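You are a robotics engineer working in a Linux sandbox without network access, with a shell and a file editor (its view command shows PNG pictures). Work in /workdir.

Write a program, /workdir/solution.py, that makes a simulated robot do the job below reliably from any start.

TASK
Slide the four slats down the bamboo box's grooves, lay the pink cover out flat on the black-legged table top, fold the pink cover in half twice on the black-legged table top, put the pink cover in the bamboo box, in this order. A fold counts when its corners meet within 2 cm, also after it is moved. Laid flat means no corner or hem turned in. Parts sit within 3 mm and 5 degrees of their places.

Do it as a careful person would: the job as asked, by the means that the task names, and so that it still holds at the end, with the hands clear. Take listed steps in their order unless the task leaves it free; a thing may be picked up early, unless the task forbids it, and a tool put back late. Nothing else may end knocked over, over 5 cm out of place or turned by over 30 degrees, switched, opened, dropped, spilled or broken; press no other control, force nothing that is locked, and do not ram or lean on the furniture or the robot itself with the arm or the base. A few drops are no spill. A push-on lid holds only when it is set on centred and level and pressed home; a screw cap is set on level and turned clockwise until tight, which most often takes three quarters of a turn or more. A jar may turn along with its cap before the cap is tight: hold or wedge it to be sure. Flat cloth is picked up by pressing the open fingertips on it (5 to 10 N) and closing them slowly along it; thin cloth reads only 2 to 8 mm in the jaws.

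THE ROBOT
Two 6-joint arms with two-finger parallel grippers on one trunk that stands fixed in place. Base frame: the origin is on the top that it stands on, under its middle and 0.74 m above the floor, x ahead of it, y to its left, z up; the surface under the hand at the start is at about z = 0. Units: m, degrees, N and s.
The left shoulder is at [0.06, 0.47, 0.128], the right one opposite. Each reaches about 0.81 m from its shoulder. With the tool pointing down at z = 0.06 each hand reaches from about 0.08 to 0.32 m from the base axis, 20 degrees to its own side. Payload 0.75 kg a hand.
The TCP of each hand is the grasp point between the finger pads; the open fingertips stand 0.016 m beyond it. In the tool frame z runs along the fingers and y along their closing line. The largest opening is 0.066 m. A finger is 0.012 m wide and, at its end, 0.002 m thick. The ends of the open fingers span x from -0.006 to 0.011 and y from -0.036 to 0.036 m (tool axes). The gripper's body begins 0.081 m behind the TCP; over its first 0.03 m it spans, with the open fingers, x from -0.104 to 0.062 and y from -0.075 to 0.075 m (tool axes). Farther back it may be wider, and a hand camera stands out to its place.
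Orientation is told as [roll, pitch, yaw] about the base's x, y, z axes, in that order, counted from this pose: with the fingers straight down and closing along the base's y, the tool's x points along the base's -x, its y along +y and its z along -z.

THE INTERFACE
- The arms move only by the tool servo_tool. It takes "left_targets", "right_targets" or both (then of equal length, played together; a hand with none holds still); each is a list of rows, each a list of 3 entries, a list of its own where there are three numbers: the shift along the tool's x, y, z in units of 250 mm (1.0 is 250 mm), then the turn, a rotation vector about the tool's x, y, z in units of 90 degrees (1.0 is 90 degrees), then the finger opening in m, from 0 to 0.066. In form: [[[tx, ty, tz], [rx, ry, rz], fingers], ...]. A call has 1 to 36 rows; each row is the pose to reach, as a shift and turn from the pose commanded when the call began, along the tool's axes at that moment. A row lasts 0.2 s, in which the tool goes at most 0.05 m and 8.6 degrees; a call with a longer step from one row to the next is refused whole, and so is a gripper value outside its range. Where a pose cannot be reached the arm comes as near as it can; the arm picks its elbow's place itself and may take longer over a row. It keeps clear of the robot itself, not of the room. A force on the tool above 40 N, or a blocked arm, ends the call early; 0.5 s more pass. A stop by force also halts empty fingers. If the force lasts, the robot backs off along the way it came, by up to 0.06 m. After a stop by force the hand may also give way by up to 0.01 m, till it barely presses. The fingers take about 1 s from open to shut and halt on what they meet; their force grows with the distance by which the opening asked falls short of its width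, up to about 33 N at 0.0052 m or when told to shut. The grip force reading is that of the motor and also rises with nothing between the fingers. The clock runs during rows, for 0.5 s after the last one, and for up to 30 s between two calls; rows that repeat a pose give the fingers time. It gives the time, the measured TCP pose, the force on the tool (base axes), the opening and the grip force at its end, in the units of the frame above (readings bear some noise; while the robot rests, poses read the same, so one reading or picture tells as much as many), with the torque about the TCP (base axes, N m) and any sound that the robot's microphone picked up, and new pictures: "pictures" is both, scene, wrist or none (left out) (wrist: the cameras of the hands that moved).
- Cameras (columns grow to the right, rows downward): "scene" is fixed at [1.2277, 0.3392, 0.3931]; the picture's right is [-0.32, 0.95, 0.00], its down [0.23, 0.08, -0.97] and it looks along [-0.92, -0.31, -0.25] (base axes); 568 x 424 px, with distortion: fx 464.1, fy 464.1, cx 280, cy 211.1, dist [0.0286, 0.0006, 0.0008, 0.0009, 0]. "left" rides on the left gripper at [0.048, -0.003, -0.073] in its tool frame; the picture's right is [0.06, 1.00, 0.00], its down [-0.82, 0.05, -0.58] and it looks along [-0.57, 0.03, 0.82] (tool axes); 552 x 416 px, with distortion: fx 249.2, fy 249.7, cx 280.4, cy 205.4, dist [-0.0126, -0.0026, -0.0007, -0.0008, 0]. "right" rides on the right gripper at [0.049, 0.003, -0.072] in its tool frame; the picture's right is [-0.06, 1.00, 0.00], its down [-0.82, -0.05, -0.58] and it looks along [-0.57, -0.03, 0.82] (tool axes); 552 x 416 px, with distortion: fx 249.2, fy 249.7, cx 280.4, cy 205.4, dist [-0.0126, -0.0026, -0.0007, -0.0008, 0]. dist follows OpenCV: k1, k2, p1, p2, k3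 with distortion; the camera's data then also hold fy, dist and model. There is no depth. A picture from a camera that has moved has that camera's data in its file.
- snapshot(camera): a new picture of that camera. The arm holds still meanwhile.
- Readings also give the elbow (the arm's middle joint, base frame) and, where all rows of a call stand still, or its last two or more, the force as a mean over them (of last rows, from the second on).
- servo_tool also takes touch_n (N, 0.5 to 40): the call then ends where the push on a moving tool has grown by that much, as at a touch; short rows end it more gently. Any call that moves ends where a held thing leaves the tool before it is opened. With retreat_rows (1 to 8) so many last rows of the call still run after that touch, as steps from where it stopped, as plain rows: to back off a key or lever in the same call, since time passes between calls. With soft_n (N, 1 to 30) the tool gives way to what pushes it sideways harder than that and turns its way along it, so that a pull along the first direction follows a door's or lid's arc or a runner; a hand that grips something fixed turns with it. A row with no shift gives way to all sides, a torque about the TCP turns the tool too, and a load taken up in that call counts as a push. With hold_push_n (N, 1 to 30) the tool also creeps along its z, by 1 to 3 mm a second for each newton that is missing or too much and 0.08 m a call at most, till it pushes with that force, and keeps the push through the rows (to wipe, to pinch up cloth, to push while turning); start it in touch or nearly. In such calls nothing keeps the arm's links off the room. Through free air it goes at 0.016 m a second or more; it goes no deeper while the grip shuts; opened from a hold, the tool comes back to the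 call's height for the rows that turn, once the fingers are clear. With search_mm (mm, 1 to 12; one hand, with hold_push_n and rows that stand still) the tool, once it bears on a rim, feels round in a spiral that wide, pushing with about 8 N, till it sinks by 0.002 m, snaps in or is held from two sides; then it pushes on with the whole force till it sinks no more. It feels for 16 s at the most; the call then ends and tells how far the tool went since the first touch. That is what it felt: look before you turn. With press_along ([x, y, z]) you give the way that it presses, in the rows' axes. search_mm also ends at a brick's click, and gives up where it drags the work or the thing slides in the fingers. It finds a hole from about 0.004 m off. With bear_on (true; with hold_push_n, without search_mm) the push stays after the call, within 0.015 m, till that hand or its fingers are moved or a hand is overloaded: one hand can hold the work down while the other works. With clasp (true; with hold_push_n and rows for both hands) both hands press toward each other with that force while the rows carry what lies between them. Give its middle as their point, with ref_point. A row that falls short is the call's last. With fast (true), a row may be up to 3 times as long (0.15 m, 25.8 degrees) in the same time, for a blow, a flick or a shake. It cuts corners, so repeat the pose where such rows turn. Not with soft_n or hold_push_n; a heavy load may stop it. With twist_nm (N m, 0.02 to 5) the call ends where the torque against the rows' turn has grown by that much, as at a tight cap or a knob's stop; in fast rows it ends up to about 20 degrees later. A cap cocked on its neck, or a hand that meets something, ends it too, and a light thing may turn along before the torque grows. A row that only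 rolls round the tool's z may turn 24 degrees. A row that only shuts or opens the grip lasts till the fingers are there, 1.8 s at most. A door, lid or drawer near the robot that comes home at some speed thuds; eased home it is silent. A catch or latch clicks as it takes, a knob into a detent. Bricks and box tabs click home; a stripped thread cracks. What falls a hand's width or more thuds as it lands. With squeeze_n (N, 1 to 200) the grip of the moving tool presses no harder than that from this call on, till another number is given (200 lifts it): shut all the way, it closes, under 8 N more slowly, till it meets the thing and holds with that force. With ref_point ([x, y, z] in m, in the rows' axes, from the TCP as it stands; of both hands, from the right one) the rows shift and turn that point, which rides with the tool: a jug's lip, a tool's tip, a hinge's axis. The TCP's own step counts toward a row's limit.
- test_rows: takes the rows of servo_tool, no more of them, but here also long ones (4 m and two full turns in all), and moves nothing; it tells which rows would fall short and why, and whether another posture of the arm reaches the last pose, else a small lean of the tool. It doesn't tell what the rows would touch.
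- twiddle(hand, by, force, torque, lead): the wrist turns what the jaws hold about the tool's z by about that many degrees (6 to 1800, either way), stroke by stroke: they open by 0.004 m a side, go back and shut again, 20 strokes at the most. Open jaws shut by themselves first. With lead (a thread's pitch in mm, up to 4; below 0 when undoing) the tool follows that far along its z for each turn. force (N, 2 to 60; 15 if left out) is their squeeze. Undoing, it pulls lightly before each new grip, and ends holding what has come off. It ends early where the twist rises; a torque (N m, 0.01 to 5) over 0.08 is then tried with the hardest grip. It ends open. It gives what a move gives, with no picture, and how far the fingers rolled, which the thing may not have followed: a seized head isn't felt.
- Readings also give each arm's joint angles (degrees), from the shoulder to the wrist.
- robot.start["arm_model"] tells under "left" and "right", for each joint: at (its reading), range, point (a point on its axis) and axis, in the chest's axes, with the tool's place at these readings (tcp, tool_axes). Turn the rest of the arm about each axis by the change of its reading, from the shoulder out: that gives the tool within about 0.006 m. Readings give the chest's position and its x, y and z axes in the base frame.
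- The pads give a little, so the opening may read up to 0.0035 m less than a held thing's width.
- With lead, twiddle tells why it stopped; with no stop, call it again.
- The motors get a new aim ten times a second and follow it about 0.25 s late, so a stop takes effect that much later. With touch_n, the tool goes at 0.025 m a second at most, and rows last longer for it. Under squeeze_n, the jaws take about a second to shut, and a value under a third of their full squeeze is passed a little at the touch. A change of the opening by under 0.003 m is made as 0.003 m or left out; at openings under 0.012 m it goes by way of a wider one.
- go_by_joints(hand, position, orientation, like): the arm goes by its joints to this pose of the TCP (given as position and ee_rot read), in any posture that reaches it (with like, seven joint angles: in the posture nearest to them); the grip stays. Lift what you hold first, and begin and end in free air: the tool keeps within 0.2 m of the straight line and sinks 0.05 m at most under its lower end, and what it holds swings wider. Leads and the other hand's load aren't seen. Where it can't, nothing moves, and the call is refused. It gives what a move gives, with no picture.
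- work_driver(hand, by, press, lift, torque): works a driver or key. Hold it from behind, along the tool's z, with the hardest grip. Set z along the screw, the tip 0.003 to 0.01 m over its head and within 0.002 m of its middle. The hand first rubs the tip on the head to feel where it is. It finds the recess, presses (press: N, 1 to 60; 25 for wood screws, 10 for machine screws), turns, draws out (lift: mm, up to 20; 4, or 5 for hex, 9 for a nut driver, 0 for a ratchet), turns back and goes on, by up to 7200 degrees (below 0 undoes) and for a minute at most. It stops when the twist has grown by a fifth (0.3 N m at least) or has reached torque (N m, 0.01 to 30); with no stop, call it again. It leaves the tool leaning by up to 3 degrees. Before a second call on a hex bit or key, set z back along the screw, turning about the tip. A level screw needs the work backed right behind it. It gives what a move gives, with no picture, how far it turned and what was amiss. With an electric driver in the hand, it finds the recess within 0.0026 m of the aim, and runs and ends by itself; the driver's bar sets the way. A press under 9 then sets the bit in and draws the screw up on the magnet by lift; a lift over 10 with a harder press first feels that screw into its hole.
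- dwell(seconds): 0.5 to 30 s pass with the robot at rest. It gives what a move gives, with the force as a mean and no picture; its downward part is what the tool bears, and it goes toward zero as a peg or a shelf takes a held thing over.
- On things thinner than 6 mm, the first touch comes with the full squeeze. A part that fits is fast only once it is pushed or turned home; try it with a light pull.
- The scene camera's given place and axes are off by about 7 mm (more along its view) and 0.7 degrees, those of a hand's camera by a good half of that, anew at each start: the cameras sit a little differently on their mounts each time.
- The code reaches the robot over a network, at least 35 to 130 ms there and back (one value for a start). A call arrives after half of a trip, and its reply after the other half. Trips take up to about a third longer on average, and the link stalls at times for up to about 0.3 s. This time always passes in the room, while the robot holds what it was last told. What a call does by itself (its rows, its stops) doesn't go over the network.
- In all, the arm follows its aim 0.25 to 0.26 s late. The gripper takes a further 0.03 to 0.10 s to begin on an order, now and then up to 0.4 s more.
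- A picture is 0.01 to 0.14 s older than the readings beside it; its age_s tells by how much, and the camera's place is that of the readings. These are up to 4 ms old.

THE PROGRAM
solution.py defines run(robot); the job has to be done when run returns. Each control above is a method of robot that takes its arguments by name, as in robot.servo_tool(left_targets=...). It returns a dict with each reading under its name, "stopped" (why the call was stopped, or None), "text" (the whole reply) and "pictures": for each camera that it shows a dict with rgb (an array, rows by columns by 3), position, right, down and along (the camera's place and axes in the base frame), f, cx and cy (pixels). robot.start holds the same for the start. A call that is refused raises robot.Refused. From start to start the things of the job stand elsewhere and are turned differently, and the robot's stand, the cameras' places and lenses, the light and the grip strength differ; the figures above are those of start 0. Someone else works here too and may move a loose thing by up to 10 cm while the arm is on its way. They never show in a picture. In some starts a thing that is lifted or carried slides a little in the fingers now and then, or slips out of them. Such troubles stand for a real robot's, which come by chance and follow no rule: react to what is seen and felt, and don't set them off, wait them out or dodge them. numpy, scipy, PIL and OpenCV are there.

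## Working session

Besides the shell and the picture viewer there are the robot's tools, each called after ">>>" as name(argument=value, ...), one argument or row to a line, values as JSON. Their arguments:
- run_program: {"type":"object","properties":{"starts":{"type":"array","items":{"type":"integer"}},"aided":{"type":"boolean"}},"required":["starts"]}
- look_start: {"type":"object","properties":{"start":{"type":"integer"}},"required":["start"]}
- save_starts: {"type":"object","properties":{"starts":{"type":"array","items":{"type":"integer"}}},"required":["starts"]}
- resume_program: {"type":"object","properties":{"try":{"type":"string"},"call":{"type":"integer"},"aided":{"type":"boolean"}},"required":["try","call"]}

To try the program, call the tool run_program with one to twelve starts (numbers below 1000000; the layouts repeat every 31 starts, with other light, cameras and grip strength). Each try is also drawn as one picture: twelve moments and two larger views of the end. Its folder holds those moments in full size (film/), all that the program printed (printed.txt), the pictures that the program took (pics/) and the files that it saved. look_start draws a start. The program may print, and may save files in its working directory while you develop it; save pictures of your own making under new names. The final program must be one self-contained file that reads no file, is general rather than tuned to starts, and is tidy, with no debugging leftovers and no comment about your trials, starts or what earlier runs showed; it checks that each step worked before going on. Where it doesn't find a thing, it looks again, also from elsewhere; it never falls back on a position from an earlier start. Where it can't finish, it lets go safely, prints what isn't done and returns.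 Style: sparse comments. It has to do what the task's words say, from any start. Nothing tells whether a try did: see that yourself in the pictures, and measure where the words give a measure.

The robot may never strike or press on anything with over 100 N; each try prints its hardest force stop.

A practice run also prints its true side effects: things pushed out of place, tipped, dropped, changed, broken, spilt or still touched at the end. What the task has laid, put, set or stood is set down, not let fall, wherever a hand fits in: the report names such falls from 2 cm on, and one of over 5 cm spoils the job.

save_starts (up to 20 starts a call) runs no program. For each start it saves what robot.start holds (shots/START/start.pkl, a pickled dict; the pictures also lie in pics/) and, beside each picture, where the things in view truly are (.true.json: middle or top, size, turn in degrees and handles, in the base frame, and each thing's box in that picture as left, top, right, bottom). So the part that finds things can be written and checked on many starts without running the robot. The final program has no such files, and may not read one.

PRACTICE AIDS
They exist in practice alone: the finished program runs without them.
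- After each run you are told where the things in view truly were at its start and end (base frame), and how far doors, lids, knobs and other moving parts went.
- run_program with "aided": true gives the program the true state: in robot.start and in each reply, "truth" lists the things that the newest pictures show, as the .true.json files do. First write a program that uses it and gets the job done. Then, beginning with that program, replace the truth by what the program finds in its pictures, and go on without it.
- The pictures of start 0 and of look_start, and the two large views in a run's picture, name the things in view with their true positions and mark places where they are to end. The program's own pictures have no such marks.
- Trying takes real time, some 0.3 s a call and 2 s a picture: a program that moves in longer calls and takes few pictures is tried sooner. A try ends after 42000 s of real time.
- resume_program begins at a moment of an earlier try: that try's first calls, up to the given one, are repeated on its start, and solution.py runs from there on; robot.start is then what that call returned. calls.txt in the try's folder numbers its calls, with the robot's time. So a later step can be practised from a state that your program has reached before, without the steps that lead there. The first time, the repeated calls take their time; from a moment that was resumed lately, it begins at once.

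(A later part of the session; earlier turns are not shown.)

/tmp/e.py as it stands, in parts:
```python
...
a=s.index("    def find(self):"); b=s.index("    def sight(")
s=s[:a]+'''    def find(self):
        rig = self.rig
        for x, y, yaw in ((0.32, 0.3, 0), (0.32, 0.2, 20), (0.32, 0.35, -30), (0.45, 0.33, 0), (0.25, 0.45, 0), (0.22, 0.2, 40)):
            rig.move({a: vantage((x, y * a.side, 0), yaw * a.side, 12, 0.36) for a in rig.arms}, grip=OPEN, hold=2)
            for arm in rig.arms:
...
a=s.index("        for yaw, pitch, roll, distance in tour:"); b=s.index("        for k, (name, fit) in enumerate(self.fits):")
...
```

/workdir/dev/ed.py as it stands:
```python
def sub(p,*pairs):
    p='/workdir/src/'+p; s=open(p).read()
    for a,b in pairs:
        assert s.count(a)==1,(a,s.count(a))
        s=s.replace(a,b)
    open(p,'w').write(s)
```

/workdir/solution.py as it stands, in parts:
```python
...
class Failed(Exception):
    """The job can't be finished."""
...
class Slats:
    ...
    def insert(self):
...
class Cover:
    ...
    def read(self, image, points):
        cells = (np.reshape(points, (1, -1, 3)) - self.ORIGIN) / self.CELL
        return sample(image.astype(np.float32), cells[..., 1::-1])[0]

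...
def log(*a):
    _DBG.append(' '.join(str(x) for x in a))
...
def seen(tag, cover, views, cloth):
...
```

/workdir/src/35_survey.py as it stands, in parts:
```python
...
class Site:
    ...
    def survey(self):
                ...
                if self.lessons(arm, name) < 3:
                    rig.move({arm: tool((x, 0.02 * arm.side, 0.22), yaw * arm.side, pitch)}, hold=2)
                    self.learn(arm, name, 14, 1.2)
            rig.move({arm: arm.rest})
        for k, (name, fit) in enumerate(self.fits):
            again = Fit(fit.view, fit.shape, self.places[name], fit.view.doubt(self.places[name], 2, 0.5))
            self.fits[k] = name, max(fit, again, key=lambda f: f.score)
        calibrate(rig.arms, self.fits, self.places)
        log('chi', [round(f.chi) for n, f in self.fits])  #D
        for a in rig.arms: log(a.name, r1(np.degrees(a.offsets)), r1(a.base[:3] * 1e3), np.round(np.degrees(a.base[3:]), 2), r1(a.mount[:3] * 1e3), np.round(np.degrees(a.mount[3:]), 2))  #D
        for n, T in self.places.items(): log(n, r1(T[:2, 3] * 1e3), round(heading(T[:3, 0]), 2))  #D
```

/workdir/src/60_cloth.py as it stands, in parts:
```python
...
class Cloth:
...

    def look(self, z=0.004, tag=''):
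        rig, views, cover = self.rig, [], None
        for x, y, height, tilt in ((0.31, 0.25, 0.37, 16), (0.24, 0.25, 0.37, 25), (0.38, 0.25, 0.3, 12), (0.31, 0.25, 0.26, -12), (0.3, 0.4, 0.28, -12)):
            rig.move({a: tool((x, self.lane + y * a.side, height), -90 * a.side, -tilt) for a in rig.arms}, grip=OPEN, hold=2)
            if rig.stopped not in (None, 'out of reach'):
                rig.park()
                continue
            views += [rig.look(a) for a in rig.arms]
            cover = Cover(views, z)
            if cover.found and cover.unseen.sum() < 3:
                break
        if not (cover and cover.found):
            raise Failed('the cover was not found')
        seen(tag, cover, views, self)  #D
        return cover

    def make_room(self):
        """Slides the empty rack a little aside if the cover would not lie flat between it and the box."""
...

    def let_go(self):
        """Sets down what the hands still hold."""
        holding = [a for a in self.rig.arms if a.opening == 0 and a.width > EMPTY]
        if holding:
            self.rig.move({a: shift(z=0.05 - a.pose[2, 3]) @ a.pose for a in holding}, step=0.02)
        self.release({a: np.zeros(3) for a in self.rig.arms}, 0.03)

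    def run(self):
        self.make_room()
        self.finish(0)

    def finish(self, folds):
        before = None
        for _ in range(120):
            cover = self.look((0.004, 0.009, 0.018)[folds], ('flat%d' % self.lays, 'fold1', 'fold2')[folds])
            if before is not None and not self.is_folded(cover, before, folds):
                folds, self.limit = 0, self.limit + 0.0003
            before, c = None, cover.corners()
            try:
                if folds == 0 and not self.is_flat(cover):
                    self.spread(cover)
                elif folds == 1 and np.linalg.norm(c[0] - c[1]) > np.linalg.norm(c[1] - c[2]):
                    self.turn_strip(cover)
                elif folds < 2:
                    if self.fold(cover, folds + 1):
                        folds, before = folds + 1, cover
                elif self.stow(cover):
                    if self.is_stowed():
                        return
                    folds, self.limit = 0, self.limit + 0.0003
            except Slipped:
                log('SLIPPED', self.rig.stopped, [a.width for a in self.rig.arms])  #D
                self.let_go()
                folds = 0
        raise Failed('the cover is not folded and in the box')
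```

```bash
cd /workdir && cat src/30_vision.py src/50_sight.py; cat dev/hook.py; cat exp/none.py
```

```text
# ---------------------------------------------------------------- pictures

def camera_pose(picture):
    u, _, vt = np.linalg.svd(np.column_stack([picture['right'], picture['down'], picture['along']]))
    return pose(picture['position'], u @ vt)


def sample(image, uv, border=cv2.BORDER_REPLICATE):
    uv = np.asarray(uv, np.float32)
    return cv2.remap(image, uv[..., 0], uv[..., 1], cv2.INTER_LINEAR, borderMode=border)


def disc(radius):
    return cv2.getStructuringElement(cv2.MORPH_ELLIPSE, (2 * radius + 1, 2 * radius + 1))


class View:
    """A picture from a hand's camera, placed by that arm's calibration."""
    FINGER = np.array([(0.007, 0, 0.017), (-0.007, 0, 0.017), (0.007, 0.003, 0.017), (0.013, 0.1, -0.034),
                       (-0.05, 0.1, -0.06), (-0.03, 0.005, -0.07)])

    def __init__(self, picture, arm):
        self.rgb = np.asarray(picture['rgb'])[..., :3]
        self.T = camera_pose(picture)
        self.K = np.array([[picture['f'], 0, picture['cx']], [0, picture.get('fy', picture['f']), picture['cy']], [0, 0, 1]])
        self.dist = np.array(picture.get('dist', np.zeros(5)), float)
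        self.image = cv2.GaussianBlur(self.rgb.astype(np.float32), (0, 0), 0.7)
        self.height, self.width = self.rgb.shape[:2]
        self.arm, self.q = arm, arm.solve(self.T @ inv(arm.lens))
        self.place()
        self.hidden = np.zeros((self.height, self.width), np.float32)
        for side in (1, -1):
            C = carry(inv(self.T) @ self.hand, (self.FINGER + [0, arm.width / 2, 0]) * [1, side, 1]) @ self.K.T
            cv2.fillConvexPoly(self.hidden, cv2.convexHull((C[:, :2] / C[:, 2:]).astype(np.int32)), 1)
        self.hidden = cv2.dilate(self.hidden, disc(3))

    def place(self):
        self.hand = self.arm.true_pose(self.q)
        self.T = self.hand @ self.arm.lens @ nudge(self.arm.mount)

    def pixels(self, points):
        C = (np.asarray(points, float) - self.T[:3, 3]) @ self.T[:3, :3]
        z = np.maximum(C[..., 2], 1e-3)
        x, y = np.clip(C[..., 0] / z, -2, 2), np.clip(C[..., 1] / z, -2, 2)
        k1, k2, p1, p2, k3 = self.dist
        r2 = x * x + y * y
        g = 1 + r2 * (k1 + r2 * (k2 + r2 * k3))
        return np.stack([self.K[0, 0] * (x * g + 2 * p1 * x * y + p2 * (r2 + 2 * x * x)) + self.K[0, 2],
                         self.K[1, 1] * (y * g + 2 * p2 * x * y + p1 * (r2 + 2 * y * y)) + self.K[1, 2]], -1)

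    def rays(self, uv):
        xy = cv2.undistortPoints(np.asarray(uv, float).reshape(-1, 1, 2), self.K, self.dist)[:, 0]
        return np.c_[xy, np.ones(len(xy))] @ self.T[:3, :3].T

    def ground(self, uv, z=0.0):
        d = self.rays(uv)
        return self.T[:3, 3] + d * ((z - self.T[2, 3]) / np.minimum(d[:, 2], -1e-3))[:, None]

    def inside(self, uv, border=3):
        return ((uv > border) & (uv < [self.width - 1 - border, self.height - 1 - border])).all(-1)

    def doubt(self, T, mm, degrees):
        """An uncertainty of the hand's pose, expressed as one of a thing at pose T."""
        A = adjoint(inv(T) @ self.hand)
        return A @ spread(mm, degrees) @ A.T


# ---------------------------------------------------------------- rigid things, fitted by their edges

SLAT = np.array([0.237, 0.006, 0.052])
BOX_HALF, POST_IN, POST_TOP, FLOOR, GROOVE_AT, MOUTH = 0.137, 0.113, 0.062, 0.008, 0.125, 0.0045
LEDGE = POST_TOP - 0.003
WIDE = (16, 12, 8, 6, 4, 3, 2, 2)
CUBE = np.array(list(itertools.product((-0.5, 0.5), repeat=3)))
RACK_HALF, RACK_SLOTS = (0.135, 0.1), (-0.075, -0.025, 0.025, 0.075)


class Shape:
    """Points on a thing's edges, and the blocks that may hide them."""

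    def __init__(self):
        self.P, self.D, self.tags, self.blocks = np.zeros((0, 3)), np.zeros((0, 3)), np.zeros(0, int), []

    def edge(self, a, b, tag=-1):
        a, b = np.array(a, float), np.array(b, float)
        length = np.linalg.norm(b - a)
        n = max(1, int(length / (0.003 if length > 0.03 else 0.0015)) - 1)
        self.P = np.vstack([self.P, a + np.outer(np.arange(1, n + 1) / (n + 1), b - a)])
        self.D = np.vstack([self.D, np.tile(unit(b - a), (n, 1))])
        self.tags = np.r_[self.tags, [tag] * n]

    def ring(self, corners, z, tag=-1):
        for a, b in zip(corners, corners[1:] + corners[:1]):
            self.edge((*a, z), (*b, z), tag)

    def block(self, centre, size, tag=-1, foot=False):
        (x0, y0, z0), (x1, y1, z1) = np.subtract(centre, np.divide(size, 2)), np.add(centre, np.divide(size, 2))
        corners = [(x0, y0), (x1, y0), (x1, y1), (x0, y1)]
        self.ring(corners, z1, tag)
        if foot:
            self.ring(corners, z0)
        for c in corners:
            self.edge((*c, z0), (*c, z1))
        self.blocks.append([(x0, y0, z0), (x1, y1, z1)])

    def visible(self, eye):
        blocks = np.array(self.blocks).reshape(-1, 2, 3)
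        d = eye - self.P
        d = np.where(np.abs(d) < 1e-9, 1e-9, d)[:, None]
        a, b = (blocks[:, 0] + 1e-4 - self.P[:, None]) / d, (blocks[:, 1] - 1e-4 - self.P[:, None]) / d
        enter, leave = np.minimum(a, b).max(2), np.maximum(a, b).min(2)
        return ~((enter < leave) & (leave > 0) & (enter < 1)).any(1)


def wall_pose(side):
    """Where the slat of this side (0 to 3) sits in the box."""
    return turn(yaw=90 * side) @ shift(0, GROOVE_AT, FLOOR + SLAT[2] / 2)


def slot_pose(slot):
    return shift(0, RACK_SLOTS[slot], FLOOR + SLAT[2] / 2)


def box_shape(walls=()):
    shape = Shape()
    shape.block((0, 0, FLOOR / 2), (2 * BOX_HALF, 2 * BOX_HALF, FLOOR), foot=True)
    o, i, near, far = BOX_HALF, POST_IN, GROOVE_AT - MOUTH, GROOVE_AT + MOUTH
    for sx, sy in itertools.product((-1, 1), repeat=2):
        def mirrored(corners):
            return [(sx * a, sy * b) for a, b in corners]
        shape.ring(mirrored([(o, o), (i, o), (i, far), (near, far), (near, near), (far, near), (far, i), (o, i)]), POST_TOP)
        shape.ring(mirrored([(i, i), (near, i), (near, near), (i, near)]), POST_TOP)
        for c in mirrored([(o, o), (i, o), (o, i), (i, i), (i, near + 0.001), (i, far - 0.001), (near + 0.001, i), (far - 0.001, i)]):
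            shape.edge((*c, FLOOR), (*c, LEDGE))
        xy = np.sort(mirrored([(i, i), (o, o)]), axis=0)
        shape.blocks.append([(*xy[0], FLOOR), (*xy[1], POST_TOP)])
    for side in walls:
        T = wall_pose(side)
        shape.block(T[:3, 3], np.abs(T[:3, :3]) @ SLAT, tag=side)
    return shape


def rack_shape(slots):
    shape = Shape()
    shape.block((0, 0, FLOOR / 2), (2 * RACK_HALF[0], 2 * RACK_HALF[1], FLOOR), foot=True)
    shape.blocks.append([(-0.047, -0.095, FLOOR), (0.047, 0.095, 0.024)])
    for slot in slots:
        shape.block(slot_pose(slot)[:3, 3], SLAT, tag=slot)
    return shape


def slat_shape(view, T, box=None):
    """The outline of a slat at about pose T, as this view sees it past the posts of a box."""
    shape, eye = Shape(), carry(inv(T), view.T[:3, 3])
    for axis, a, b in itertools.product(range(3), (-1, 1), (-1, 1)):
        middle = np.roll([0, a, b], axis) * SLAT / 2
        if (eye * np.sign(middle) > SLAT / 2).sum() == 1:
            shape.edge(middle - np.eye(3)[axis] * SLAT / 2, middle + np.eye(3)[axis] * SLAT / 2)
    if box is not None:
        posts = box_shape()
        posts.P = carry(inv(box) @ T, shape.P)
        clear = posts.visible(carry(inv(box), view.T[:3, 3]))
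        shape.P, shape.D, shape.tags = shape.P[clear], shape.D[clear], shape.tags[clear]
    return shape


class Fit:
    """Pulls a shape's edges onto those of a picture, from pose T with the given uncertainty."""

    def __init__(self, view, shape, T, doubt, radii=(8, 6, 4, 3, 2, 2), start=np.zeros(6)):
        self.view, self.shape, self.T = view, shape, T @ nudge(start)
        self.score, self.count, self.tags, self.hits = 0.0, 0, np.zeros(0, int), np.zeros(0, bool)
        prior = np.linalg.inv(doubt)
        for radius in radii:
            index, normal, found, strength = self.match(radius)
            if (strength > 0).sum() < 12:
                self.score = 0.0
                return
            P = shape.P[index]
            for _ in range(3):
                uv = view.pixels(carry(self.T, P))
                miss = ((found - uv) * normal).sum(1)
                J = np.column_stack([((view.pixels(carry(self.T @ nudge(1e-4 * e), P)) - uv) * normal).sum(1) / 1e-4
                                     for e in np.eye(6)])
                weight = strength / (1 + (miss / (0.25 * radius)) ** 2) / (0.8 * radius) ** 2
                self.info, self.pull = J.T @ (J * weight[:, None]), J.T @ (weight * miss)
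                step = np.linalg.solve(self.info + prior, self.pull + prior @ gap(self.T, T))
                self.pull -= self.info @ step
                self.T = self.T @ nudge(step)
            self.tags, self.hits = shape.tags[index], (np.abs(miss - J @ step) < 0.9) & (strength > 0)
            self.count, self.score = len(index), self.hits.sum() / max(len(index), 40)

    def match(self, radius):
        view, shape = self.view, self.shape
        uv = view.pixels(carry(self.T, shape.P))
        ok = shape.visible(carry(inv(self.T), view.T[:3, 3])) & view.inside(uv) & (sample(view.hidden, uv[None])[0] < 0.01)
        index, uv = np.flatnonzero(ok), uv[ok]
        if not len(index):
            return index, uv, uv, np.zeros(0)
        along = view.pixels(carry(self.T, shape.P[index] + 1e-3 * shape.D[index])) - uv
        along /= np.linalg.norm(along, axis=1, keepdims=True) + 1e-9
        normal = along[:, ::-1] * [-1, 1]
        s = np.arange(-radius - 1.5, radius + 1.6, 0.5)
        line = uv[:, None] + normal[:, None] * s[:, None]
        profile = sum(sample(view.image, line + k * along[:, None]) for k in (-1.5, 0, 1.5)) / 3
        g = np.linalg.norm(profile[:, 4:] - profile[:, :-4], axis=2) / (profile[:, 2:-2].mean(2) + 30)
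        g *= sample(view.hidden, line[:, 2:-2]) < 0.01
        before, here, after, s = g[:, :-2], g[:, 1:-1], g[:, 2:], s[3:-3]
        peak = (here > before) & (here >= after) & (before > 0) & (after > 0) & (here > 0.06)
        merit = np.minimum(here, 0.3) * peak * np.exp(-0.5 * (s / (0.7 * radius)) ** 2)
        best = np.arange(len(index)), merit.argmax(1)
        a, b, c = before[best], here[best], after[best]
        offset = s[best[1]] + np.clip(0.25 * (a - c) / np.minimum(a - 2 * b + c, -1e-9), -0.25, 0.25)
        return index, normal, uv + normal * offset[:, None], np.minimum(b / 0.15, 1) * peak[best]

    @property
    def quality(self):
        return self.score * min(1, self.count / (0.35 * len(self.shape.P)))

    def share(self, tag):
        """How much of one part's top edges was found where it belongs."""
        mine = self.tags == tag
        return self.hits[mine].sum() / max(mine.sum(), 30)


def edge_strength(view, shape, poses):
    """How well a picture shows the shape's edges at each of many poses that lie close together."""
    smooth = np.log(cv2.GaussianBlur(view.image, (0, 0), 0.6) + 20)
    uv = view.pixels(np.einsum('nij,pj->npi', poses[:, :3, :3], shape.P) + poses[:, None, :3, 3])
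    along = view.pixels(carry(poses[len(poses) // 2], shape.P + 1e-3 * shape.D)) - uv[len(poses) // 2]
    along /= np.linalg.norm(along, axis=1, keepdims=True)
    gx, gy = (sample(cv2.Sobel(smooth, cv2.CV_32F, *d) / 8 * (1 - view.hidden)[..., None], uv, cv2.BORDER_CONSTANT)
              for d in ((1, 0), (0, 1)))
    return np.sqrt(np.minimum(np.linalg.norm(gy * along[:, :1] - gx * along[:, 1:], axis=2), 0.5)).mean(1)


def best_fit(view, shape, T, doubt, good=0.75, tries=10):
    """Fits from several starting poses until one is good."""
    fits = [Fit(view, shape, T, doubt)]
    for start in np.random.default_rng(0).multivariate_normal(np.zeros(6), doubt, tries):
        if fits[-1].score > good:
            break
        fits.append(Fit(view, shape, T, doubt, WIDE, start * (len(fits) > 1)))
    return max(fits, key=lambda f: f.score)


def search(view, shape, period, mm, degrees, last=None):
    """Looks for a shape on the table in this picture: anywhere, or about where it last stood."""
    smooth = np.log(cv2.GaussianBlur(view.image, (0, 0), 1.0) + 20)
    gx, gy = (cv2.Sobel(smooth, cv2.CV_32F, *d) / 8 for d in ((1, 0), (0, 1)))
    bins = 8
    maps = []
    for angle in np.arange(bins) * math.pi / bins:
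        across = np.linalg.norm(gy * math.cos(angle) - gx * math.sin(angle), axis=2)
        along = np.linalg.norm(gx * math.cos(angle) + gy * math.sin(angle), axis=2)
        edge = np.clip((across - 1.5 * along - 0.025) / 0.05, 0, 1) * (1 - view.hidden)
        maps.append(cv2.GaussianBlur(cv2.dilate(edge.astype(np.float32), disc(3)), (0, 0), 3))
    maps = np.array(maps)
    top = np.flatnonzero((np.abs(shape.D[:, 2]) < 0.5) & (shape.P[:, 2] > 0.001))[::5]
    if last is None:
        middle, about, reach = view.ground([[view.width / 2, view.height / 3]])[0], 0.0, 0.3
    else:
        middle, about, reach = last[:3, 3], heading(last[:3, 0]), 0.14
    offsets = np.arange(-reach, reach + 0.001, 0.01)
    grid = np.array([(middle[0] + a, middle[1] + b, 0) for a in offsets for b in offsets])
    options = []
    for yaw in about + np.arange(-period / 2, period / 2, 5.0):
        P = grid[:, None] + carry(turn(yaw=yaw), shape.P[top])
        uv = view.pixels(P)
        d = view.pixels(P + carry(turn(yaw=yaw), 0.003 * shape.D[top])) - uv
        k = np.round(np.arctan2(d[..., 1], d[..., 0]) / math.pi * bins).astype(int) % bins
        ok = view.inside(uv)
        u, v = (np.where(ok, uv[..., i], 0).astype(int) for i in (0, 1))
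        merit = (maps[k, v, u] * ok).mean(1)
        options += [(merit[i], *grid[i, :2], yaw) for i in np.argsort(-merit)[:6]]
    tried, fits = [], []
    for _, x, y, yaw in sorted(options, reverse=True):
        if len(tried) < 10 and all(math.hypot(x - a, y - b) > 0.015 or abs(wrap(yaw - c, period)) > 7 for a, b, c in tried):
            tried.append((x, y, yaw))
            T = shift(x, y) @ turn(yaw=yaw)
            fits.append(Fit(view, shape, T, view.doubt(T, mm, degrees) + spread((20, 20, 0), (0, 0, 8)), WIDE))
    fit = max(fits, key=lambda f: f.quality)
    if 0.4 < fit.score < 0.72:
        T = on_table(fit.T)
        fit = max(fit, best_fit(view, shape, T, view.doubt(T, mm, degrees), tries=30), key=lambda f: f.quality)
    return fit


def calibrate(arms, fits, places):
    """Solves for joint offsets, camera mounts and the things' places from fits given as (thing, fit)."""
    names = list(places)
    sigma = np.r_[np.tile(np.r_[np.radians([1.5, 0.5, 0.5, 3.5, 2, 2]), [0.005, 0.005, 0.003],
                                np.radians([0.3] * 3), [0.004] * 3, np.radians([0.3] * 3)], 2),
                  np.ones(3 * len(names))]
    seen = [inv(fit.view.T) @ fit.T for _, fit in fits]
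    for softness in (1e4, 1e3, 100, 30, 20, 20):
        H = np.diag(sigma ** -2.0)
        b = -H @ np.r_[np.concatenate([np.r_[a.offsets, a.base, a.mount] for a in arms]), np.zeros(3 * len(names))]
        for (name, fit), relative in zip(fits, seen):
< truncated lines 300-311 >
...t.chi = miss @ info @ miss
            weight = 1 / (1 + fit.chi / softness)
            H += weight * J.T @ info @ J
            b += weight * J.T @ (soften @ fit.pull - info @ miss)
        step = np.linalg.solve(H, b)
        for arm, x in zip(arms, step[:36].reshape(2, 3, 6)):
            arm.offsets, arm.base, arm.mount = x + [arm.offsets, arm.base, arm.mount]
        for name, x in zip(names, step[36:].reshape(-1, 3)):
            places[name] = places[name] @ nudge([x[0], x[1], 0, 0, 0, x[2]])


# ---------------------------------------------------------------- the cover in pictures

SIDE, HEM, EMPTY = 0.376, 0.011, 0.0022


def tints(view, dark=0.45):
    """Per pixel, how much bluer than the wood it is and how much paler than the cover's pink."""
    colour = np.log(view.image + 8)
    red, blue = colour[..., 0] - colour[..., 1], colour[..., 2] - colour[..., 1]
    lit = view.image[..., 0] > dark * np.median(view.image[..., 0][view.hidden < 0.5])
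    clear = lit & (view.hidden < 0.5)
    wood = clear & (np.abs(blue - np.percentile(blue[clear], 25)) < 0.06)
    blue = (blue - np.median(blue[wood])) * lit
    pink = clear & (blue > 0.14) & (red > np.median(red[wood]) + 0.02)
    pale = (np.median(red[pink]) if pink.sum() > 200 else 1.0) - red
    return np.dstack([blue, pale]).astype(np.float32)


def largest(mask, weights):
    """The connected part of a mask that holds the most weight, with its holes filled."""
    count, labels = cv2.connectedComponents(mask.astype(np.uint8), connectivity=4)
    best = np.bincount(labels.ravel(), (weights * mask).ravel(), count).argmax()
    contours, _ = cv2.findContours(((labels == best) & (mask > 0)).astype(np.uint8), cv2.RETR_EXTERNAL, cv2.CHAIN_APPROX_NONE)
    return cv2.drawContours(np.zeros(mask.shape, np.uint8), contours, -1, 1, -1)


def bends(P, span):
    """Degrees by which a closed line turns left at each point, taken over this many points each way."""
    before, after = P - np.roll(P, span, 0), np.roll(P, -span, 0) - P
    return np.degrees(np.arctan2(np.cross(before, after)[:, 2], (before * after).sum(1)))


def corner_gap(view, out, z):
    """How far apart the layers' corners lie that show from right above; they point along out."""
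    tint = cv2.GaussianBlur(tints(view, 0.2), (0, 0), 0.7)
    cloth = (tint[..., 0] > 0.14) & (view.hidden < 0.5)
    pink = cv2.morphologyEx((cloth & (tint[..., 1] < 0.11)).astype(np.uint8), cv2.MORPH_OPEN, disc(3))

    def rim(mask):
        contour = max(cv2.findContours(largest(mask, pink), cv2.RETR_EXTERNAL, cv2.CHAIN_APPROX_NONE)[0], key=len)
        return view.ground(contour[:, 0], z)

    face, P = rim(pink), rim(cv2.morphologyEx(cloth.astype(np.uint8), cv2.MORPH_OPEN, disc(1)))
    top = face[(face @ out).argmax()] + 1.55 * HEM * out
    bend, chord = bends(P, 5), np.roll(P, -5, 0) - np.roll(P, 5, 0)
    sharp = (bend > 45) & (bend >= np.max([np.roll(bend, k) for k in range(-4, 5)], 0))
    sharp &= np.abs(chord @ out) < 0.5 * np.linalg.norm(chord, axis=1)
    corners = np.vstack([top, P[sharp & (np.linalg.norm(P - top, axis=1) < np.where(bends(P, 12) > 45, 0.05, 0.028))]])
    gap_seen(view, P, face, corners)  #D
    return np.linalg.norm(corners[:, None] - corners, axis=2).max()


class Cover:
    """The cover from above, pieced together from several views as if it lay at height z."""
    CELL, STEP, ORIGIN, SIZE = 0.00125, 0.0025, np.array([-0.05, -0.62, 0.0]), (600, 880)

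    def __init__(self, views, z):
        self.z, cells = z, np.dstack([*np.indices(self.SIZE), np.zeros(self.SIZE)])
        points = self.ORIGIN + self.CELL * cells + z * UP
        nearest, tint = np.full(self.SIZE, np.inf), np.zeros((*self.SIZE, 2), np.float32)
        for view in views:
            uv, distance = view.pixels(points), np.linalg.norm(points - view.T[:3, 3], axis=2)
            better = view.inside(uv) & (sample(view.hidden, uv) < 0.01) & (distance < nearest)
            nearest[better], tint[better] = distance[better], sample(tints(view), uv)[better]
        cloth = tint[..., 0] > 0.12
        self.pink = cv2.morphologyEx((cloth & (tint[..., 1] < 0.11)).astype(np.uint8), cv2.MORPH_OPEN, disc(2))
        self.white = (cloth & (tint[..., 1] >= 0.11)).astype(np.uint8)
        cloth = cv2.morphologyEx(cloth * cv2.dilate(self.pink, disc(24)), cv2.MORPH_OPEN, disc(1))
        self.mask = largest(cv2.morphologyEx(cloth, cv2.MORPH_CLOSE, disc(2)), self.pink)
        self.area = self.mask.sum() * self.CELL ** 2
        self.found = (self.mask & self.pink).sum() * self.CELL ** 2 > 0.004
        if self.found:
            self.outline, self.top = self.trace(self.mask), largest(self.pink, self.mask)
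            self.middle = self.ORIGIN + self.CELL * cells[self.mask > 0].mean(0)
            self.inward = np.cross(UP, np.roll(self.outline, -4, 0) - np.roll(self.outline, 4, 0))
            self.inward /= np.linalg.norm(self.inward, axis=1, keepdims=True) + 1e-9
            self.hem = sum(self.read(self.white, self.outline + k * self.inward) for k in (0.003, 0.005, 0.007, 0.009)) > 1.5
            self.unseen = self.read(np.isinf(nearest), self.outline - 0.005 * self.inward) > 0.5

    def read(self, image, points):
        cells = (np.reshape(points, (1, -1, 3)) - self.ORIGIN) / self.CELL
        return sample(image.astype(np.float32), cells[..., 1::-1])[0]

    def trace(self, mask):
        """Evenly spaced points round a mask, counterclockwise."""
        contour = max(cv2.findContours(mask, cv2.RETR_EXTERNAL, cv2.CHAIN_APPROX_NONE)[0], key=len)[:, 0, ::-1]
        P = self.ORIGIN + self.CELL * np.c_[contour, np.zeros(len(contour))]
        P = sum(np.roll(P, k, 0) for k in range(-2, 3)) / 5
        P = P[::int(np.sign(np.cross(P, np.roll(P, -1, 0))[:, 2].sum()))]
        s = np.r_[0, np.cumsum(np.linalg.norm(np.diff(P, axis=0), axis=1))]
        return np.column_stack([np.interp(np.arange(0, s[-1], self.STEP), s, p) for p in P.T])

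    def run(self, start, first, last):
        """Indices of the outline from first to last metres past a start."""
        return (start + np.arange(round(min(first, last) / self.STEP), round(max(first, last) / self.STEP) + 1)) % len(self.outline)

    def tips(self):
        """The outline's convex bends, as index -> degrees."""
        bend = bends(self.outline, 10)
        return {i: bend[i] for i in np.flatnonzero(bend > 45) if bend[self.run(i, -0.03, 0.03)].argmax() == 12}

    def line(self, indices):
        """A point on this piece of the outline and its inward normal."""
        P = self.outline[indices]
        along = np.linalg.svd(P - P.mean(0))[2][0]
        return P.mean(0), np.cross(UP, along * np.sign(along @ (P[-1] - P[0])))

    def corners(self, outline=None):
        """Near left, near right, far right and far left corner of the oblong that holds all layers."""
        P = self.outline if outline is None else outline
        yaw = wrap(cv2.minAreaRect(1000 * self.outline[:, :2].astype(np.float32))[2], 90)
        corners = []
        for k in range(4):
            F = turn(yaw=yaw + 90 * k + 90)
            local = carry(inv(F), P)
            near = local[np.linalg.norm(local - local[local.sum(1).argmax()], axis=1) < 0.045]
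            corners.append(carry(F, np.percentile(near, 90, axis=0)))
        return np.array(corners)

    def is_oblong(self):
        c = self.corners()
        return self.area > 0.9 * np.cross(c[2] - c[0], c[3] - c[1])[2] / 2

    def face(self):
        """The corners of the top layer's pink, inside its hem."""
        return self.corners(self.trace(self.top))

    def rim(self, point, inward):
        """The outermost place of the outline in line with this point."""
        d = self.outline - point
        d = d[(np.abs(d @ np.cross(UP, inward)) < 0.012) & (np.abs(d @ inward) < 0.03)]
        return point + inward * ((d @ inward).min() + 0.001 if len(d) else 0.0)
import pickle as _pk, time as _tm
_LOG = []; _DBG = []
def r1(v): return [round(float(x), 1) for x in np.ravel(v)]
def log(*a):
    _DBG.append(' '.join(str(x) for x in a))
def show(name, im):
    cv2.imwrite(f'd_{len(_LOG):03d}_{name}.png', im)
def draw(fit, k=1):
    v = fit.view
    im = cv2.resize(v.rgb[..., ::-1], None, fx=k, fy=k, interpolation=cv2.INTER_CUBIC)
    ok = fit.shape.visible(carry(inv(fit.T), v.T[:3, 3]))
    for u in v.pixels(carry(fit.T, fit.shape.P[ok])): cv2.circle(im, tuple(int(round(x)) for x in (u + .5) * k - .5), 0 if k < 3 else 1, (255, 255, 0), -1)
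    return im
def truth(name):
    for kind, kw, rep in _LOG[::-1]:
        t = [x for x in rep.get('truth', []) if x['name'] == name and 'top' not in x]
        if t or rep.get('pictures'): return t
    return []
class _Rec:
    def __init__(s, robot):
        s.r = robot; s.start = robot.start; s.Refused = robot.Refused; _LOG.append(('start', {}, dict(robot.start)))
    def __getattr__(s, n):
        def f(**kw):
            rep = getattr(s.r, n)(**kw); _LOG.append((n, kw, dict(rep)))
            if n == 'snapshot': log('  snap', len(_LOG) - 1, kw['camera'])
            return rep
        return f
_run = run
def run(robot):
    t0 = _tm.time()
    try: _run(_Rec(robot))
    except Exception:
        import traceback; log(traceback.format_exc()); print(traceback.format_exc()[-120:])
    finally:
        log('real time', round(_tm.time() - t0), 'cpu', round(_tm.process_time()))
        open('dbg.txt', 'w').write('\n'.join(_DBG) + '\n')
        for n, kw, rep in _LOG:
            if rep.get('pictures'): rep['pictures'] = {c: dict(p, rgb=cv2.imencode('.png', np.asarray(p['rgb']))[1]) for c, p in rep['pictures'].items()}
        _pk.dump(_LOG, open('log.pkl', 'wb'))
_MARKS = {}
_BASE = globals().get('_BASE', 0)
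def mark(name, rig, site, **extra):
    arms = {a.name: dict(a.__dict__) for a in rig.arms}
    _MARKS[name] = dict(call=_BASE + len(_LOG) - 1, arms=arms, places=dict(site.places), walls=list(site.walls), slots=list(site.slots),
                        nearest={n: a.name for n, a in site.nearest.items()}, extra=extra)
    log('MARK', name, _MARKS[name]['call'])
    _pk.dump(_MARKS, open('marks.pkl', 'wb'))
def restore(robot, st):
    rig = Rig.__new__(Rig); rig.robot = robot; rig.stopped = None
    for n, d in st['arms'].items():
        a = Arm.__new__(Arm); a.__dict__.update(d); a.rest = tool((0.3, 0.38 * a.side, 0.24)); setattr(rig, n, a)
    rig.arms = [rig.left, rig.right]
    site = Site(rig); site.places = dict(st['places']); site.walls = list(st['walls']); site.slots = list(st['slots'])
    site.nearest = {n: getattr(rig, a) for n, a in st['nearest'].items()}
    return rig, site
def cloth_truth(tag=''):
    t = truth('pink cover')
    if t:
        log('TRUE', tag, (np.array(t[0]['own_corners']) * 1e3).round().astype(int).tolist(), t[0]['lies_open'], t[0]['top_z'], {k: v for k, v in t[0].items() if k not in ('name', 'centre', 'corners', 'own_corners', 'lies_open', 'top_z', 'box')})
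        return np.array(t[0]['own_corners'])
def film(rig, tag, cams=('scene',)):
    for c in cams[::-1]:
        p = rig.robot.snapshot(camera=c)['pictures'][c]
        show(tag + '_' + c, np.asarray(p['rgb'])[..., 2::-1])
    return cloth_truth(tag)
def peek(rig, tag, cams=('scene',)):
    return film(rig, tag, cams)
def top_view(cover, views, z=0.005, box=(0.06, 0.56, -0.31, 0.21), res=0.00125):
    X, Y = np.meshgrid(np.arange(box[0], box[1], res), np.arange(box[2], box[3], res), indexing='ij')
    G = np.stack([X, Y, 0 * X + z], -1); im = np.zeros(G.shape, np.uint8); near = np.full(X.shape, np.inf)
    for v in views:
        uv, d = v.pixels(G), np.linalg.norm(G - v.T[:3, 3], axis=2)
        ok = v.inside(uv) & (sample(v.hidden, uv) < 0.01) & (d < near)
        near[ok] = d[ok]; im[ok] = sample(v.rgb, uv)[ok][:, ::-1]
    px = lambda p: (int(round((p[1] - box[2]) / res)), int(round((p[0] - box[0]) / res)))
    for p, h in zip(cover.outline[::2], cover.hem[::2]): cv2.circle(im, px(p), 0, (0, 160, 0) if h else (0, 0, 255), -1)
    return im, px
def seen(tag, cover, views, cloth):
    im, px = top_view(cover, views, cover.z, *([(0.06, 0.56, -0.62, -0.1)] if tag == 'end' else [])); c = cover.corners()
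    if tag == 'fold1' and np.linalg.norm(c[0] - c[1]) < np.linalg.norm(c[1] - c[2]): tag = 'turned'
    t = cloth_truth(tag)
    log('SEEN', tag, len(views), (cover.corners()[:, :2] * 1e3).round().astype(int).tolist(), (cover.face()[:, :2] * 1e3).round().astype(int).tolist())
    if t is not None:
        for p in t: cv2.circle(im, px(p), 3, (255, 0, 0), 1)
    show('top_' + tag, im[::-1, ::-1].copy())
    keep(tag, views, t, cloth)
    mark(tag, cloth.rig, cloth.site, lane=cloth.lane)
def stray_seen(S, rig, site):
    out = []
    for v, m in zip(S.views, S.maps):
        im = v.rgb[..., ::-1].copy(); im[m > 0.5] = im[m > 0.5] // 2 + [0, 100, 0]; im[np.abs(m) < 0.05] //= 2
        for u in v.pixels(carry(S.T, slat_shape(v, S.T).P)): cv2.circle(im, tuple(u.round().astype(int).tolist()), 1, (255, 255, 0), -1)
        out.append(im[:300, 60:500])
    show('stray', np.hstack(out[:4]))
    ts = sorted(truth('side slat'), key=lambda t: np.linalg.norm(S.T[:3, 3] - t['centre']))[:1]
    log('CLOSE', S.support.round(2), r1(S.T[:3, 3] * 1e3), [(r1((S.T[:3, 3] - t['centre']) * 1e3), round(wrap(heading(S.T[:3, 0]) - t['yaw'], 180), 1), round(abs(wrap(math.degrees(math.acos(S.T[2, 2])), 180))), round(abs(wrap(t['tilt'], 180)))) for t in ts])
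    mark('stray%d' % len(_MARKS), rig, site)
def keep(tag, views, t, cloth, **more):
    vs = [dict(png=cv2.imencode('.png', v.rgb)[1], T=v.T, K=v.K, dist=v.dist, hidden=cv2.imencode('.png', v.hidden.astype(np.uint8))[1]) for v in views]
    _pk.dump(dict(tag=tag, views=vs, truth=t, box=cloth.site.places['box'], **more), open(f'k_{len(_LOG):04d}_{tag}.pkl', 'wb'))
def unkeep(f):
    d = _pk.load(open(f, 'rb')); out = []
    for x in d['views']:
        v = View.__new__(View); v.rgb = cv2.imdecode(x['png'], 1); v.T, v.K, v.dist = x['T'], x['K'], x['dist']
        v.hidden = cv2.imdecode(x['hidden'], 0).astype(np.float32); v.image = cv2.GaussianBlur(v.rgb.astype(np.float32), (0, 0), 0.7)
        v.height, v.width = v.rgb.shape[:2]; out.append(v)
    d['views'] = out
    return d
def truth_now():
    t = truth('pink cover')
    return np.array(t[0]['own_corners']) if t else None
def gap_seen(view, P, face, corners):
    im = cv2.resize(view.rgb[..., ::-1], None, fx=2, fy=2, interpolation=cv2.INTER_CUBIC); px = lambda p: tuple(((view.pixels(p) + .5) * 2).round().astype(int).tolist())
    for p in np.vstack([P[::3], face[::3]]): cv2.circle(im, px(p), 0, (0, 160, 0), -1)
    for p in corners: cv2.circle(im, px(p), 5, (0, 0, 255), 1)
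    t = truth_now()
    if t is not None:
        for p in t: cv2.circle(im, px(p), 2, (255, 0, 0), -1)
    g = np.linalg.norm(corners[:, None] - corners, axis=2).max()
    log('GAP', round(g * 1e3, 1), r1((corners[1:] - corners[0])[:, :2] * 1e3))
    globals()['_GAPIM'] = cv2.getRectSubPix(im, (220, 220), tuple(map(float, px(corners[0]))))
    if _LOG: show('gap', _GAPIM)
```

```bash
cd /workdir && mkdir -p old/src_ctx12a && cp src/*.py old/src_ctx12a/ && sed -n 296,321p src/30_vision.py && cat exp/none.py exp/loop.py exp/slats.py; grep -n "finish\|\.look(" exp/*.py dev/*.py | grep -v "rig.look\|dev/lib.py" | head -20; python3 -c "import pyflakes" ; python3 -c "import pylint"; python3 -c "import vulture"
```

```text
    for softness in (1e4, 1e3, 100, 30, 20, 20):
        H = np.diag(sigma ** -2.0)
        b = -H @ np.r_[np.concatenate([np.r_[a.offsets, a.base, a.mount] for a in arms]), np.zeros(3 * len(names))]
        for (name, fit), relative in zip(fits, seen):
            view, arm = fit.view, fit.view.arm
            view.place()
            fit.T = view.T @ relative
            J = np.zeros((6, len(sigma)))
            k, n = 18 * arms.index(arm), 36 + 3 * names.index(name)
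            J[:, k:k + 6] = -adjoint(inv(fit.T) @ pose(view.hand[:3, 3])) @ arm.chain(view.q + arm.offsets)[1]
            J[:, k + 6:k + 12] = -adjoint(inv(fit.T) @ pose(arm.shoulder))
            J[:, k + 12:k + 18] = -adjoint(inv(relative))
            J[[0, 1, 5], [n, n + 1, n + 2]] = 1
            soften = np.linalg.inv(np.eye(6) + fit.info @ view.doubt(fit.T, 0.3, 0.06))
            info, miss = soften @ fit.info, gap(fit.T, places[name])
            fit.chi = miss @ info @ miss
            weight = 1 / (1 + fit.chi / softness)
            H += weight * J.T @ info @ J
            b += weight * J.T @ (soften @ fit.pull - info @ miss)
        step = np.linalg.solve(H, b)
        for arm, x in zip(arms, step[:36].reshape(2, 3, 6)):
            arm.offsets, arm.base, arm.mount = x + [arm.offsets, arm.base, arm.mount]
        for name, x in zip(names, step[36:].reshape(-1, 3)):
            places[name] = places[name] @ nudge([x[0], x[1], 0, 0, 0, x[2]])



def run(robot):
    rig = Rig(robot); site = Site(rig); site.survey()
    Slats(rig, site).run(); mark('slats', rig, site)
    cloth = Cloth(rig, site); cloth.make_room()
    for cycle in range(2):
        cloth.limit = 0.017; log('VARIANT', cycle)
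        cloth.finish(0)
    rig.park()
def run(robot):
    rig = Rig(robot); site = Site(rig); site.survey()
    Slats(rig, site).run(); mark('slats', rig, site)
exp/g2.py:19:        cover = self.look(0.009, 'fold1')
exp/g2.py:21:        cover = self.look(0.009, 'turned')
exp/g2.py:23:    cover = self.look(0.009, 'fold1')
exp/g3.py:3:    cover = self.look(0.009, 'turned')
exp/g3.py:23:    self.look(0.009, 'turned')
exp/i1.py:3:    cloth.finish(0)
exp/i2.py:13:    cover = cloth.look(0.018, 'fold2'); c = cover.corners(); arm = cloth.taker
exp/i3.py:6:    cover = cloth.look(0.018, 'fold2'); c = cover.corners(); arm = cloth.taker
exp/i3.py:21:        cover = cloth.look(0.018, 'fold2'); c = cover.corners()
exp/loop.py:7:        cloth.finish(0)
exp/loop2.py:12:        cloth.finish(0)
exp/tstow.py:32:    cloth.finish(0)
exp/tstow.py:34:        cover = cloth.look(0.018, 'again'); v = 'AFGHI'[(k0 + k) % 5]
exp/tstow.py:38:    cloth.look(0.018, 'again')Traceback (most recent call last):
  File "<string>", line 1, in <module>
    import pyflakes
ModuleNotFoundError: No module named 'pyflakes'
Traceback (most recent call last):
  File "<string>", line 1, in <module>
    import pylint
ModuleNotFoundError: No module named 'pylint'
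Traceback (most recent call last):
  File "<string>", line 1, in <module>
    import vulture
ModuleNotFoundError: No module named 'vulture'
```

```bash
cd /workdir && cat > /tmp/t.py <<'EOF'
import sys
sys.path.insert(0,'dev')
from ed import sub
sub('60_cloth.py',
 ("    def look(self, z=0.004, tag=''):\n", "    def look(self, z):\n"),
 ("        seen(tag, cover, views, self)  #D\n", "        seen({0.004: 'flat%d' % self.lays, 0.009: 'fold1', 0.018: 'fold2'}[z], cover, views, self)  #D\n"),
 ("    def let_go(self):\n        \"\"\"Sets down what the hands still hold.\"\"\"", "    def put_down(self):\n        \"\"\"Sets down what the hands still hold.\"\"\""),
 ("                self.let_go()\n                folds = 0", "                self.put_down()\n                folds = 0"),
 ("""    def run(self):
        self.make_room()
        self.finish(0)

    def finish(self, folds):
        before = None
""", """    def run(self):
        \"\"\"Checks each step by the next look at the cover, and begins afresh where one has gone wrong.\"\"\"
        self.make_room()
        folds, before = 0, None
"""),
 ("self.look((0.004, 0.009, 0.018)[folds], ('flat%d' % self.lays, 'fold1', 'fold2')[folds])", "self.look((0.004, 0.009, 0.018)[folds])"),
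 ("raise Failed('the cover is not folded and in the box')", "raise Failed('the cover would not fold')"),
)
sub('30_vision.py',
 ("""            fit.chi = miss @ info @ miss
            weight = 1 / (1 + fit.chi / softness)
""", """            weight = 1 / (1 + miss @ info @ miss / softness)
"""))
sub('35_survey.py', ("        log('chi', [round(f.chi) for n, f in self.fits])  #D\n", ""))
EOF
python3 /tmp/t.py && dev/build.sh final && wc solution.py && grep -n "#D\|log(\|peek\|show(\|mark(\|truth\|seen(" solution.py
cat > dev/lint.py <<'EOF'
import ast, builtins, re, symtable, sys
src = open('solution.py').read(); tree = ast.parse(src)
top = set()
for n in tree.body:
    if isinstance(n, (ast.FunctionDef, ast.ClassDef)): top.add(n.name)
    elif isinstance(n, ast.Assign):
        for t in n.targets: top |= {x.id for x in ast.walk(t) if isinstance(x, ast.Name)}
    elif isinstance(n, ast.Import): top |= {(a.asname or a.name) for a in n.names}
loads = [n.id for n in ast.walk(tree) if isinstance(n, ast.Name) and isinstance(n.ctx, ast.Load)]
attrs = [n.attr for n in ast.walk(tree) if isinstance(n, ast.Attribute) and isinstance(n.ctx, ast.Load)]
print('unused top', [t for t in top if t not in loads])
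def walk(tab):
    for s in tab.get_symbols():
        if s.is_global() and s.is_referenced() and s.get_name() not in top and not hasattr(builtins, s.get_name()): print('undefined', tab.get_name(), s.get_name())
    for c in tab.get_children(): walk(c)
walk(symtable.symtable(src, 's', 'exec'))
for f in ast.walk(tree):
    if isinstance(f, ast.FunctionDef):
        ld = {n.id for n in ast.walk(f) if isinstance(n, ast.Name) and isinstance(n.ctx, ast.Load)}
        st = {n.id for n in ast.walk(f) if isinstance(n, ast.Name) and isinstance(n.ctx, ast.Store)} | {a.arg for a in f.args.args}
        u = st - ld - {'_', 'self'}
        if u: print('unused local', f.name, u)
        if f.name not in loads + attrs and not f.name.startswith('__'): print('unused def', f.name)
stored = {n.attr for n in ast.walk(tree) if isinstance(n, ast.Attribute) and isinstance(n.ctx, ast.Store)}
for c in tree.body:
    if isinstance(c, ast.ClassDef):
        for n in c.body:
            if isinstance(n, ast.Assign):
                for t in n.targets: stored |= {x.id for x in ast.walk(t) if isinstance(x, ast.Name)}
print('unused attrs', stored - set(attrs))
print('long lines', [(i + 1, len(l)) for i, l in enumerate(src.split('\n')) if len(l) > 140])
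EOF
python3 dev/lint.py
```

```text
 1703 11247 88824 solution.py
543:    smooth = np.log(cv2.GaussianBlur(view.image, (0, 0), 0.6) + 20)
564:    smooth = np.log(cv2.GaussianBlur(view.image, (0, 0), 1.0) + 20)
741:    R, G, B = np.log(cv2.GaussianBlur(view.image, (0, 0), 0.8) + 4).transpose(2, 0, 1)
1195:    colour = np.log(view.image + 8)
unused top ['run']
undefined top x
undefined top y
undefined top z
unused attrs set()
long lines [(962, 143), (1060, 141), (1105, 145), (1389, 154), (1510, 152), (1558, 146), (1597, 159), (1630, 143)]
```

```bash
cd /workdir && awk 'length > 132 {print NR": "length": "$0}' solution.py; grep -n "#" solution.py
```

```text
448: 134:         for c in mirrored([(o, o), (i, o), (o, i), (i, i), (i, near + 0.001), (i, far - 0.001), (near + 0.001, i), (far - 0.001, i)]):
770: 135:         blobs = [v.ground(np.argwhere(cv2.erode(m, disc(1)) > 0.5)[:, ::-1], 0.02) for v, m in zip(views, self.maps) if m.max() > 0.99]
777: 138:             guesses = np.vstack([guesses, np.repeat(guesses, 15, 0) + scale * rng.normal(size=(600, 6)) * [0.015, 0.015, 0.01, 20, 5, 8]])
879: 135:             rig.move({arm: holder.goal @ inv(hold) @ turn(roll=roll * side) @ vantage((0.02, 0, 0), 180, 35, 0.23)}, grip=OPEN, hold=2)
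929: 138:         for x, y, yaw, pitch in ((0.33, 0.3, 0, 10), (0.3, 0.05, -90, -15), (0.48, 0.25, 0, 0), (0.3, 0.48, 0, 10), (0.22, 0.25, 60, 10)):
962: 143:             if (wide or x == 0.05) and T[2, 2] < -0.5 and min(arm.margin(T), arm.margin(T @ shift(z=-0.05)), arm.margin(shift(z=0.1) @ T)) > 3:
965: 133:                     cost += 12 * self.cover.read(self.cover.mask, carry(T, [(0, y, TIP) for y in (-0.04, -0.03, 0.03, 0.04)])).mean()
1060: 141:             slips = [self.slip + (rise, pivot) for rise in np.arange(-0.014, 0.0141, 0.001) for pivot in np.arange(-reach, reach + 0.1, 0.5)]
1105: 145:                 self.jiggle(0.005 - min(ends.max(), 0), 0, (0.0016 + 0.0006 * tries[1]) * toward, toward * (not butts), size * (1 + 0.5 * butts))
1321: 134: BODY = np.array([(x, y, z) for x in np.arange(-0.1, 0.07, 0.02) for y in np.arange(-0.07, 0.08, 0.02) for z in (-0.085, -0.11, -0.135)
1389: 154:         for x, y, height, tilt in ((0.31, 0.25, 0.37, 16), (0.24, 0.25, 0.37, 25), (0.38, 0.25, 0.3, 12), (0.31, 0.25, 0.26, -12), (0.3, 0.4, 0.28, -12)):
1489: 137:                     bites = [Bite(a, edge, inward, heading(sense * inward) - 90 * a.side, 0 if layered else 1, tilt, 0.003 * self.misses)
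1503: 137:         return (out.min() > BOX_HALF + 0.008 or inside and out.max() < POST_IN) and np.linalg.norm(bite.body[:, :2], axis=1).min() > 0.05
1510: 152:         self.follow([self.both((0.4 * x + 0.07, y, 0.23), half - 0.002, 0, max(20, least)), self.both((0.08, y, 0.37), half, 0, 32)], hold=3, step=0.03)
1544: 133:         options = self.hems(cover, cover.area < 0.65 * SIDE ** 2 and self.lays > 0 and (cover.is_oblong() or self.lays % 3 == 0))[:3]
1558: 146:         for k in sorted([*tips, *range(0, len(cover.outline), 12)], key=lambda k: -(k in tips) - 2 * cover.hem[cover.run(k, -0.04, 0.04)].mean()):
1581: 135:         self.follow([{a: pose(across * (misses[a] @ across - drift) - misses[a]) @ T for a, T in path[-1].items()}], step=0.01, hold=1)
1597: 159:         path = [self.both(start + s * (end - start) + (z + 0.012 * s * (layers - 1)) * UP, half - slack * s * s, heading(s * (out + back) - back), tilt, -lean)
1613: 133:             return {a: reaching(a, carry(F, (-0.04 * a.side, 0.138 * a.side, z)), heading(F[:3, 0]) - 90 * a.side) for a in rig.arms}
1630: 143:         self.follow([{arm: reaching(arm, pin + s * out + z * UP, bite.yaw)} for s, z in ((0.06, 0.15), (0.11, 0.23), (0.11, 0.3))], step=0.018)
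1633: 135:         yaw, end = bite.yaw + wrap(heading(way) - heading(out)), box[:3, 3] + FLOOR * UP + (bite.depth - SIDE / 8 ** 0.5 - 0.007) * way
1697: 140:         left = ['%d of the slats are not in the box' % (4 - len(site.walls))] * (cloth is None) + ['the cover is not folded and in the box']
22:# ---------------------------------------------------------------- geometry
108:# ---------------------------------------------------------------- arms
316:# ---------------------------------------------------------------- pictures
383:# ---------------------------------------------------------------- rigid things, fitted by their edges
636:# ---------------------------------------------------------------- finding the box and the rack
737:# ---------------------------------------------------------------- a slat that has fallen
801:# ---------------------------------------------------------------- the slats
1188:# ---------------------------------------------------------------- the cover in pictures
1319:# ---------------------------------------------------------------- the cover
1345:    # layers to take (0: just the top one of several) -> opening, depth from the edge, push, greatest lean, the pin's creep
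1378:    # layers -> the bites' distance from the sides, the hands' tilt, and how far short, aside and slack the edge is set down
```

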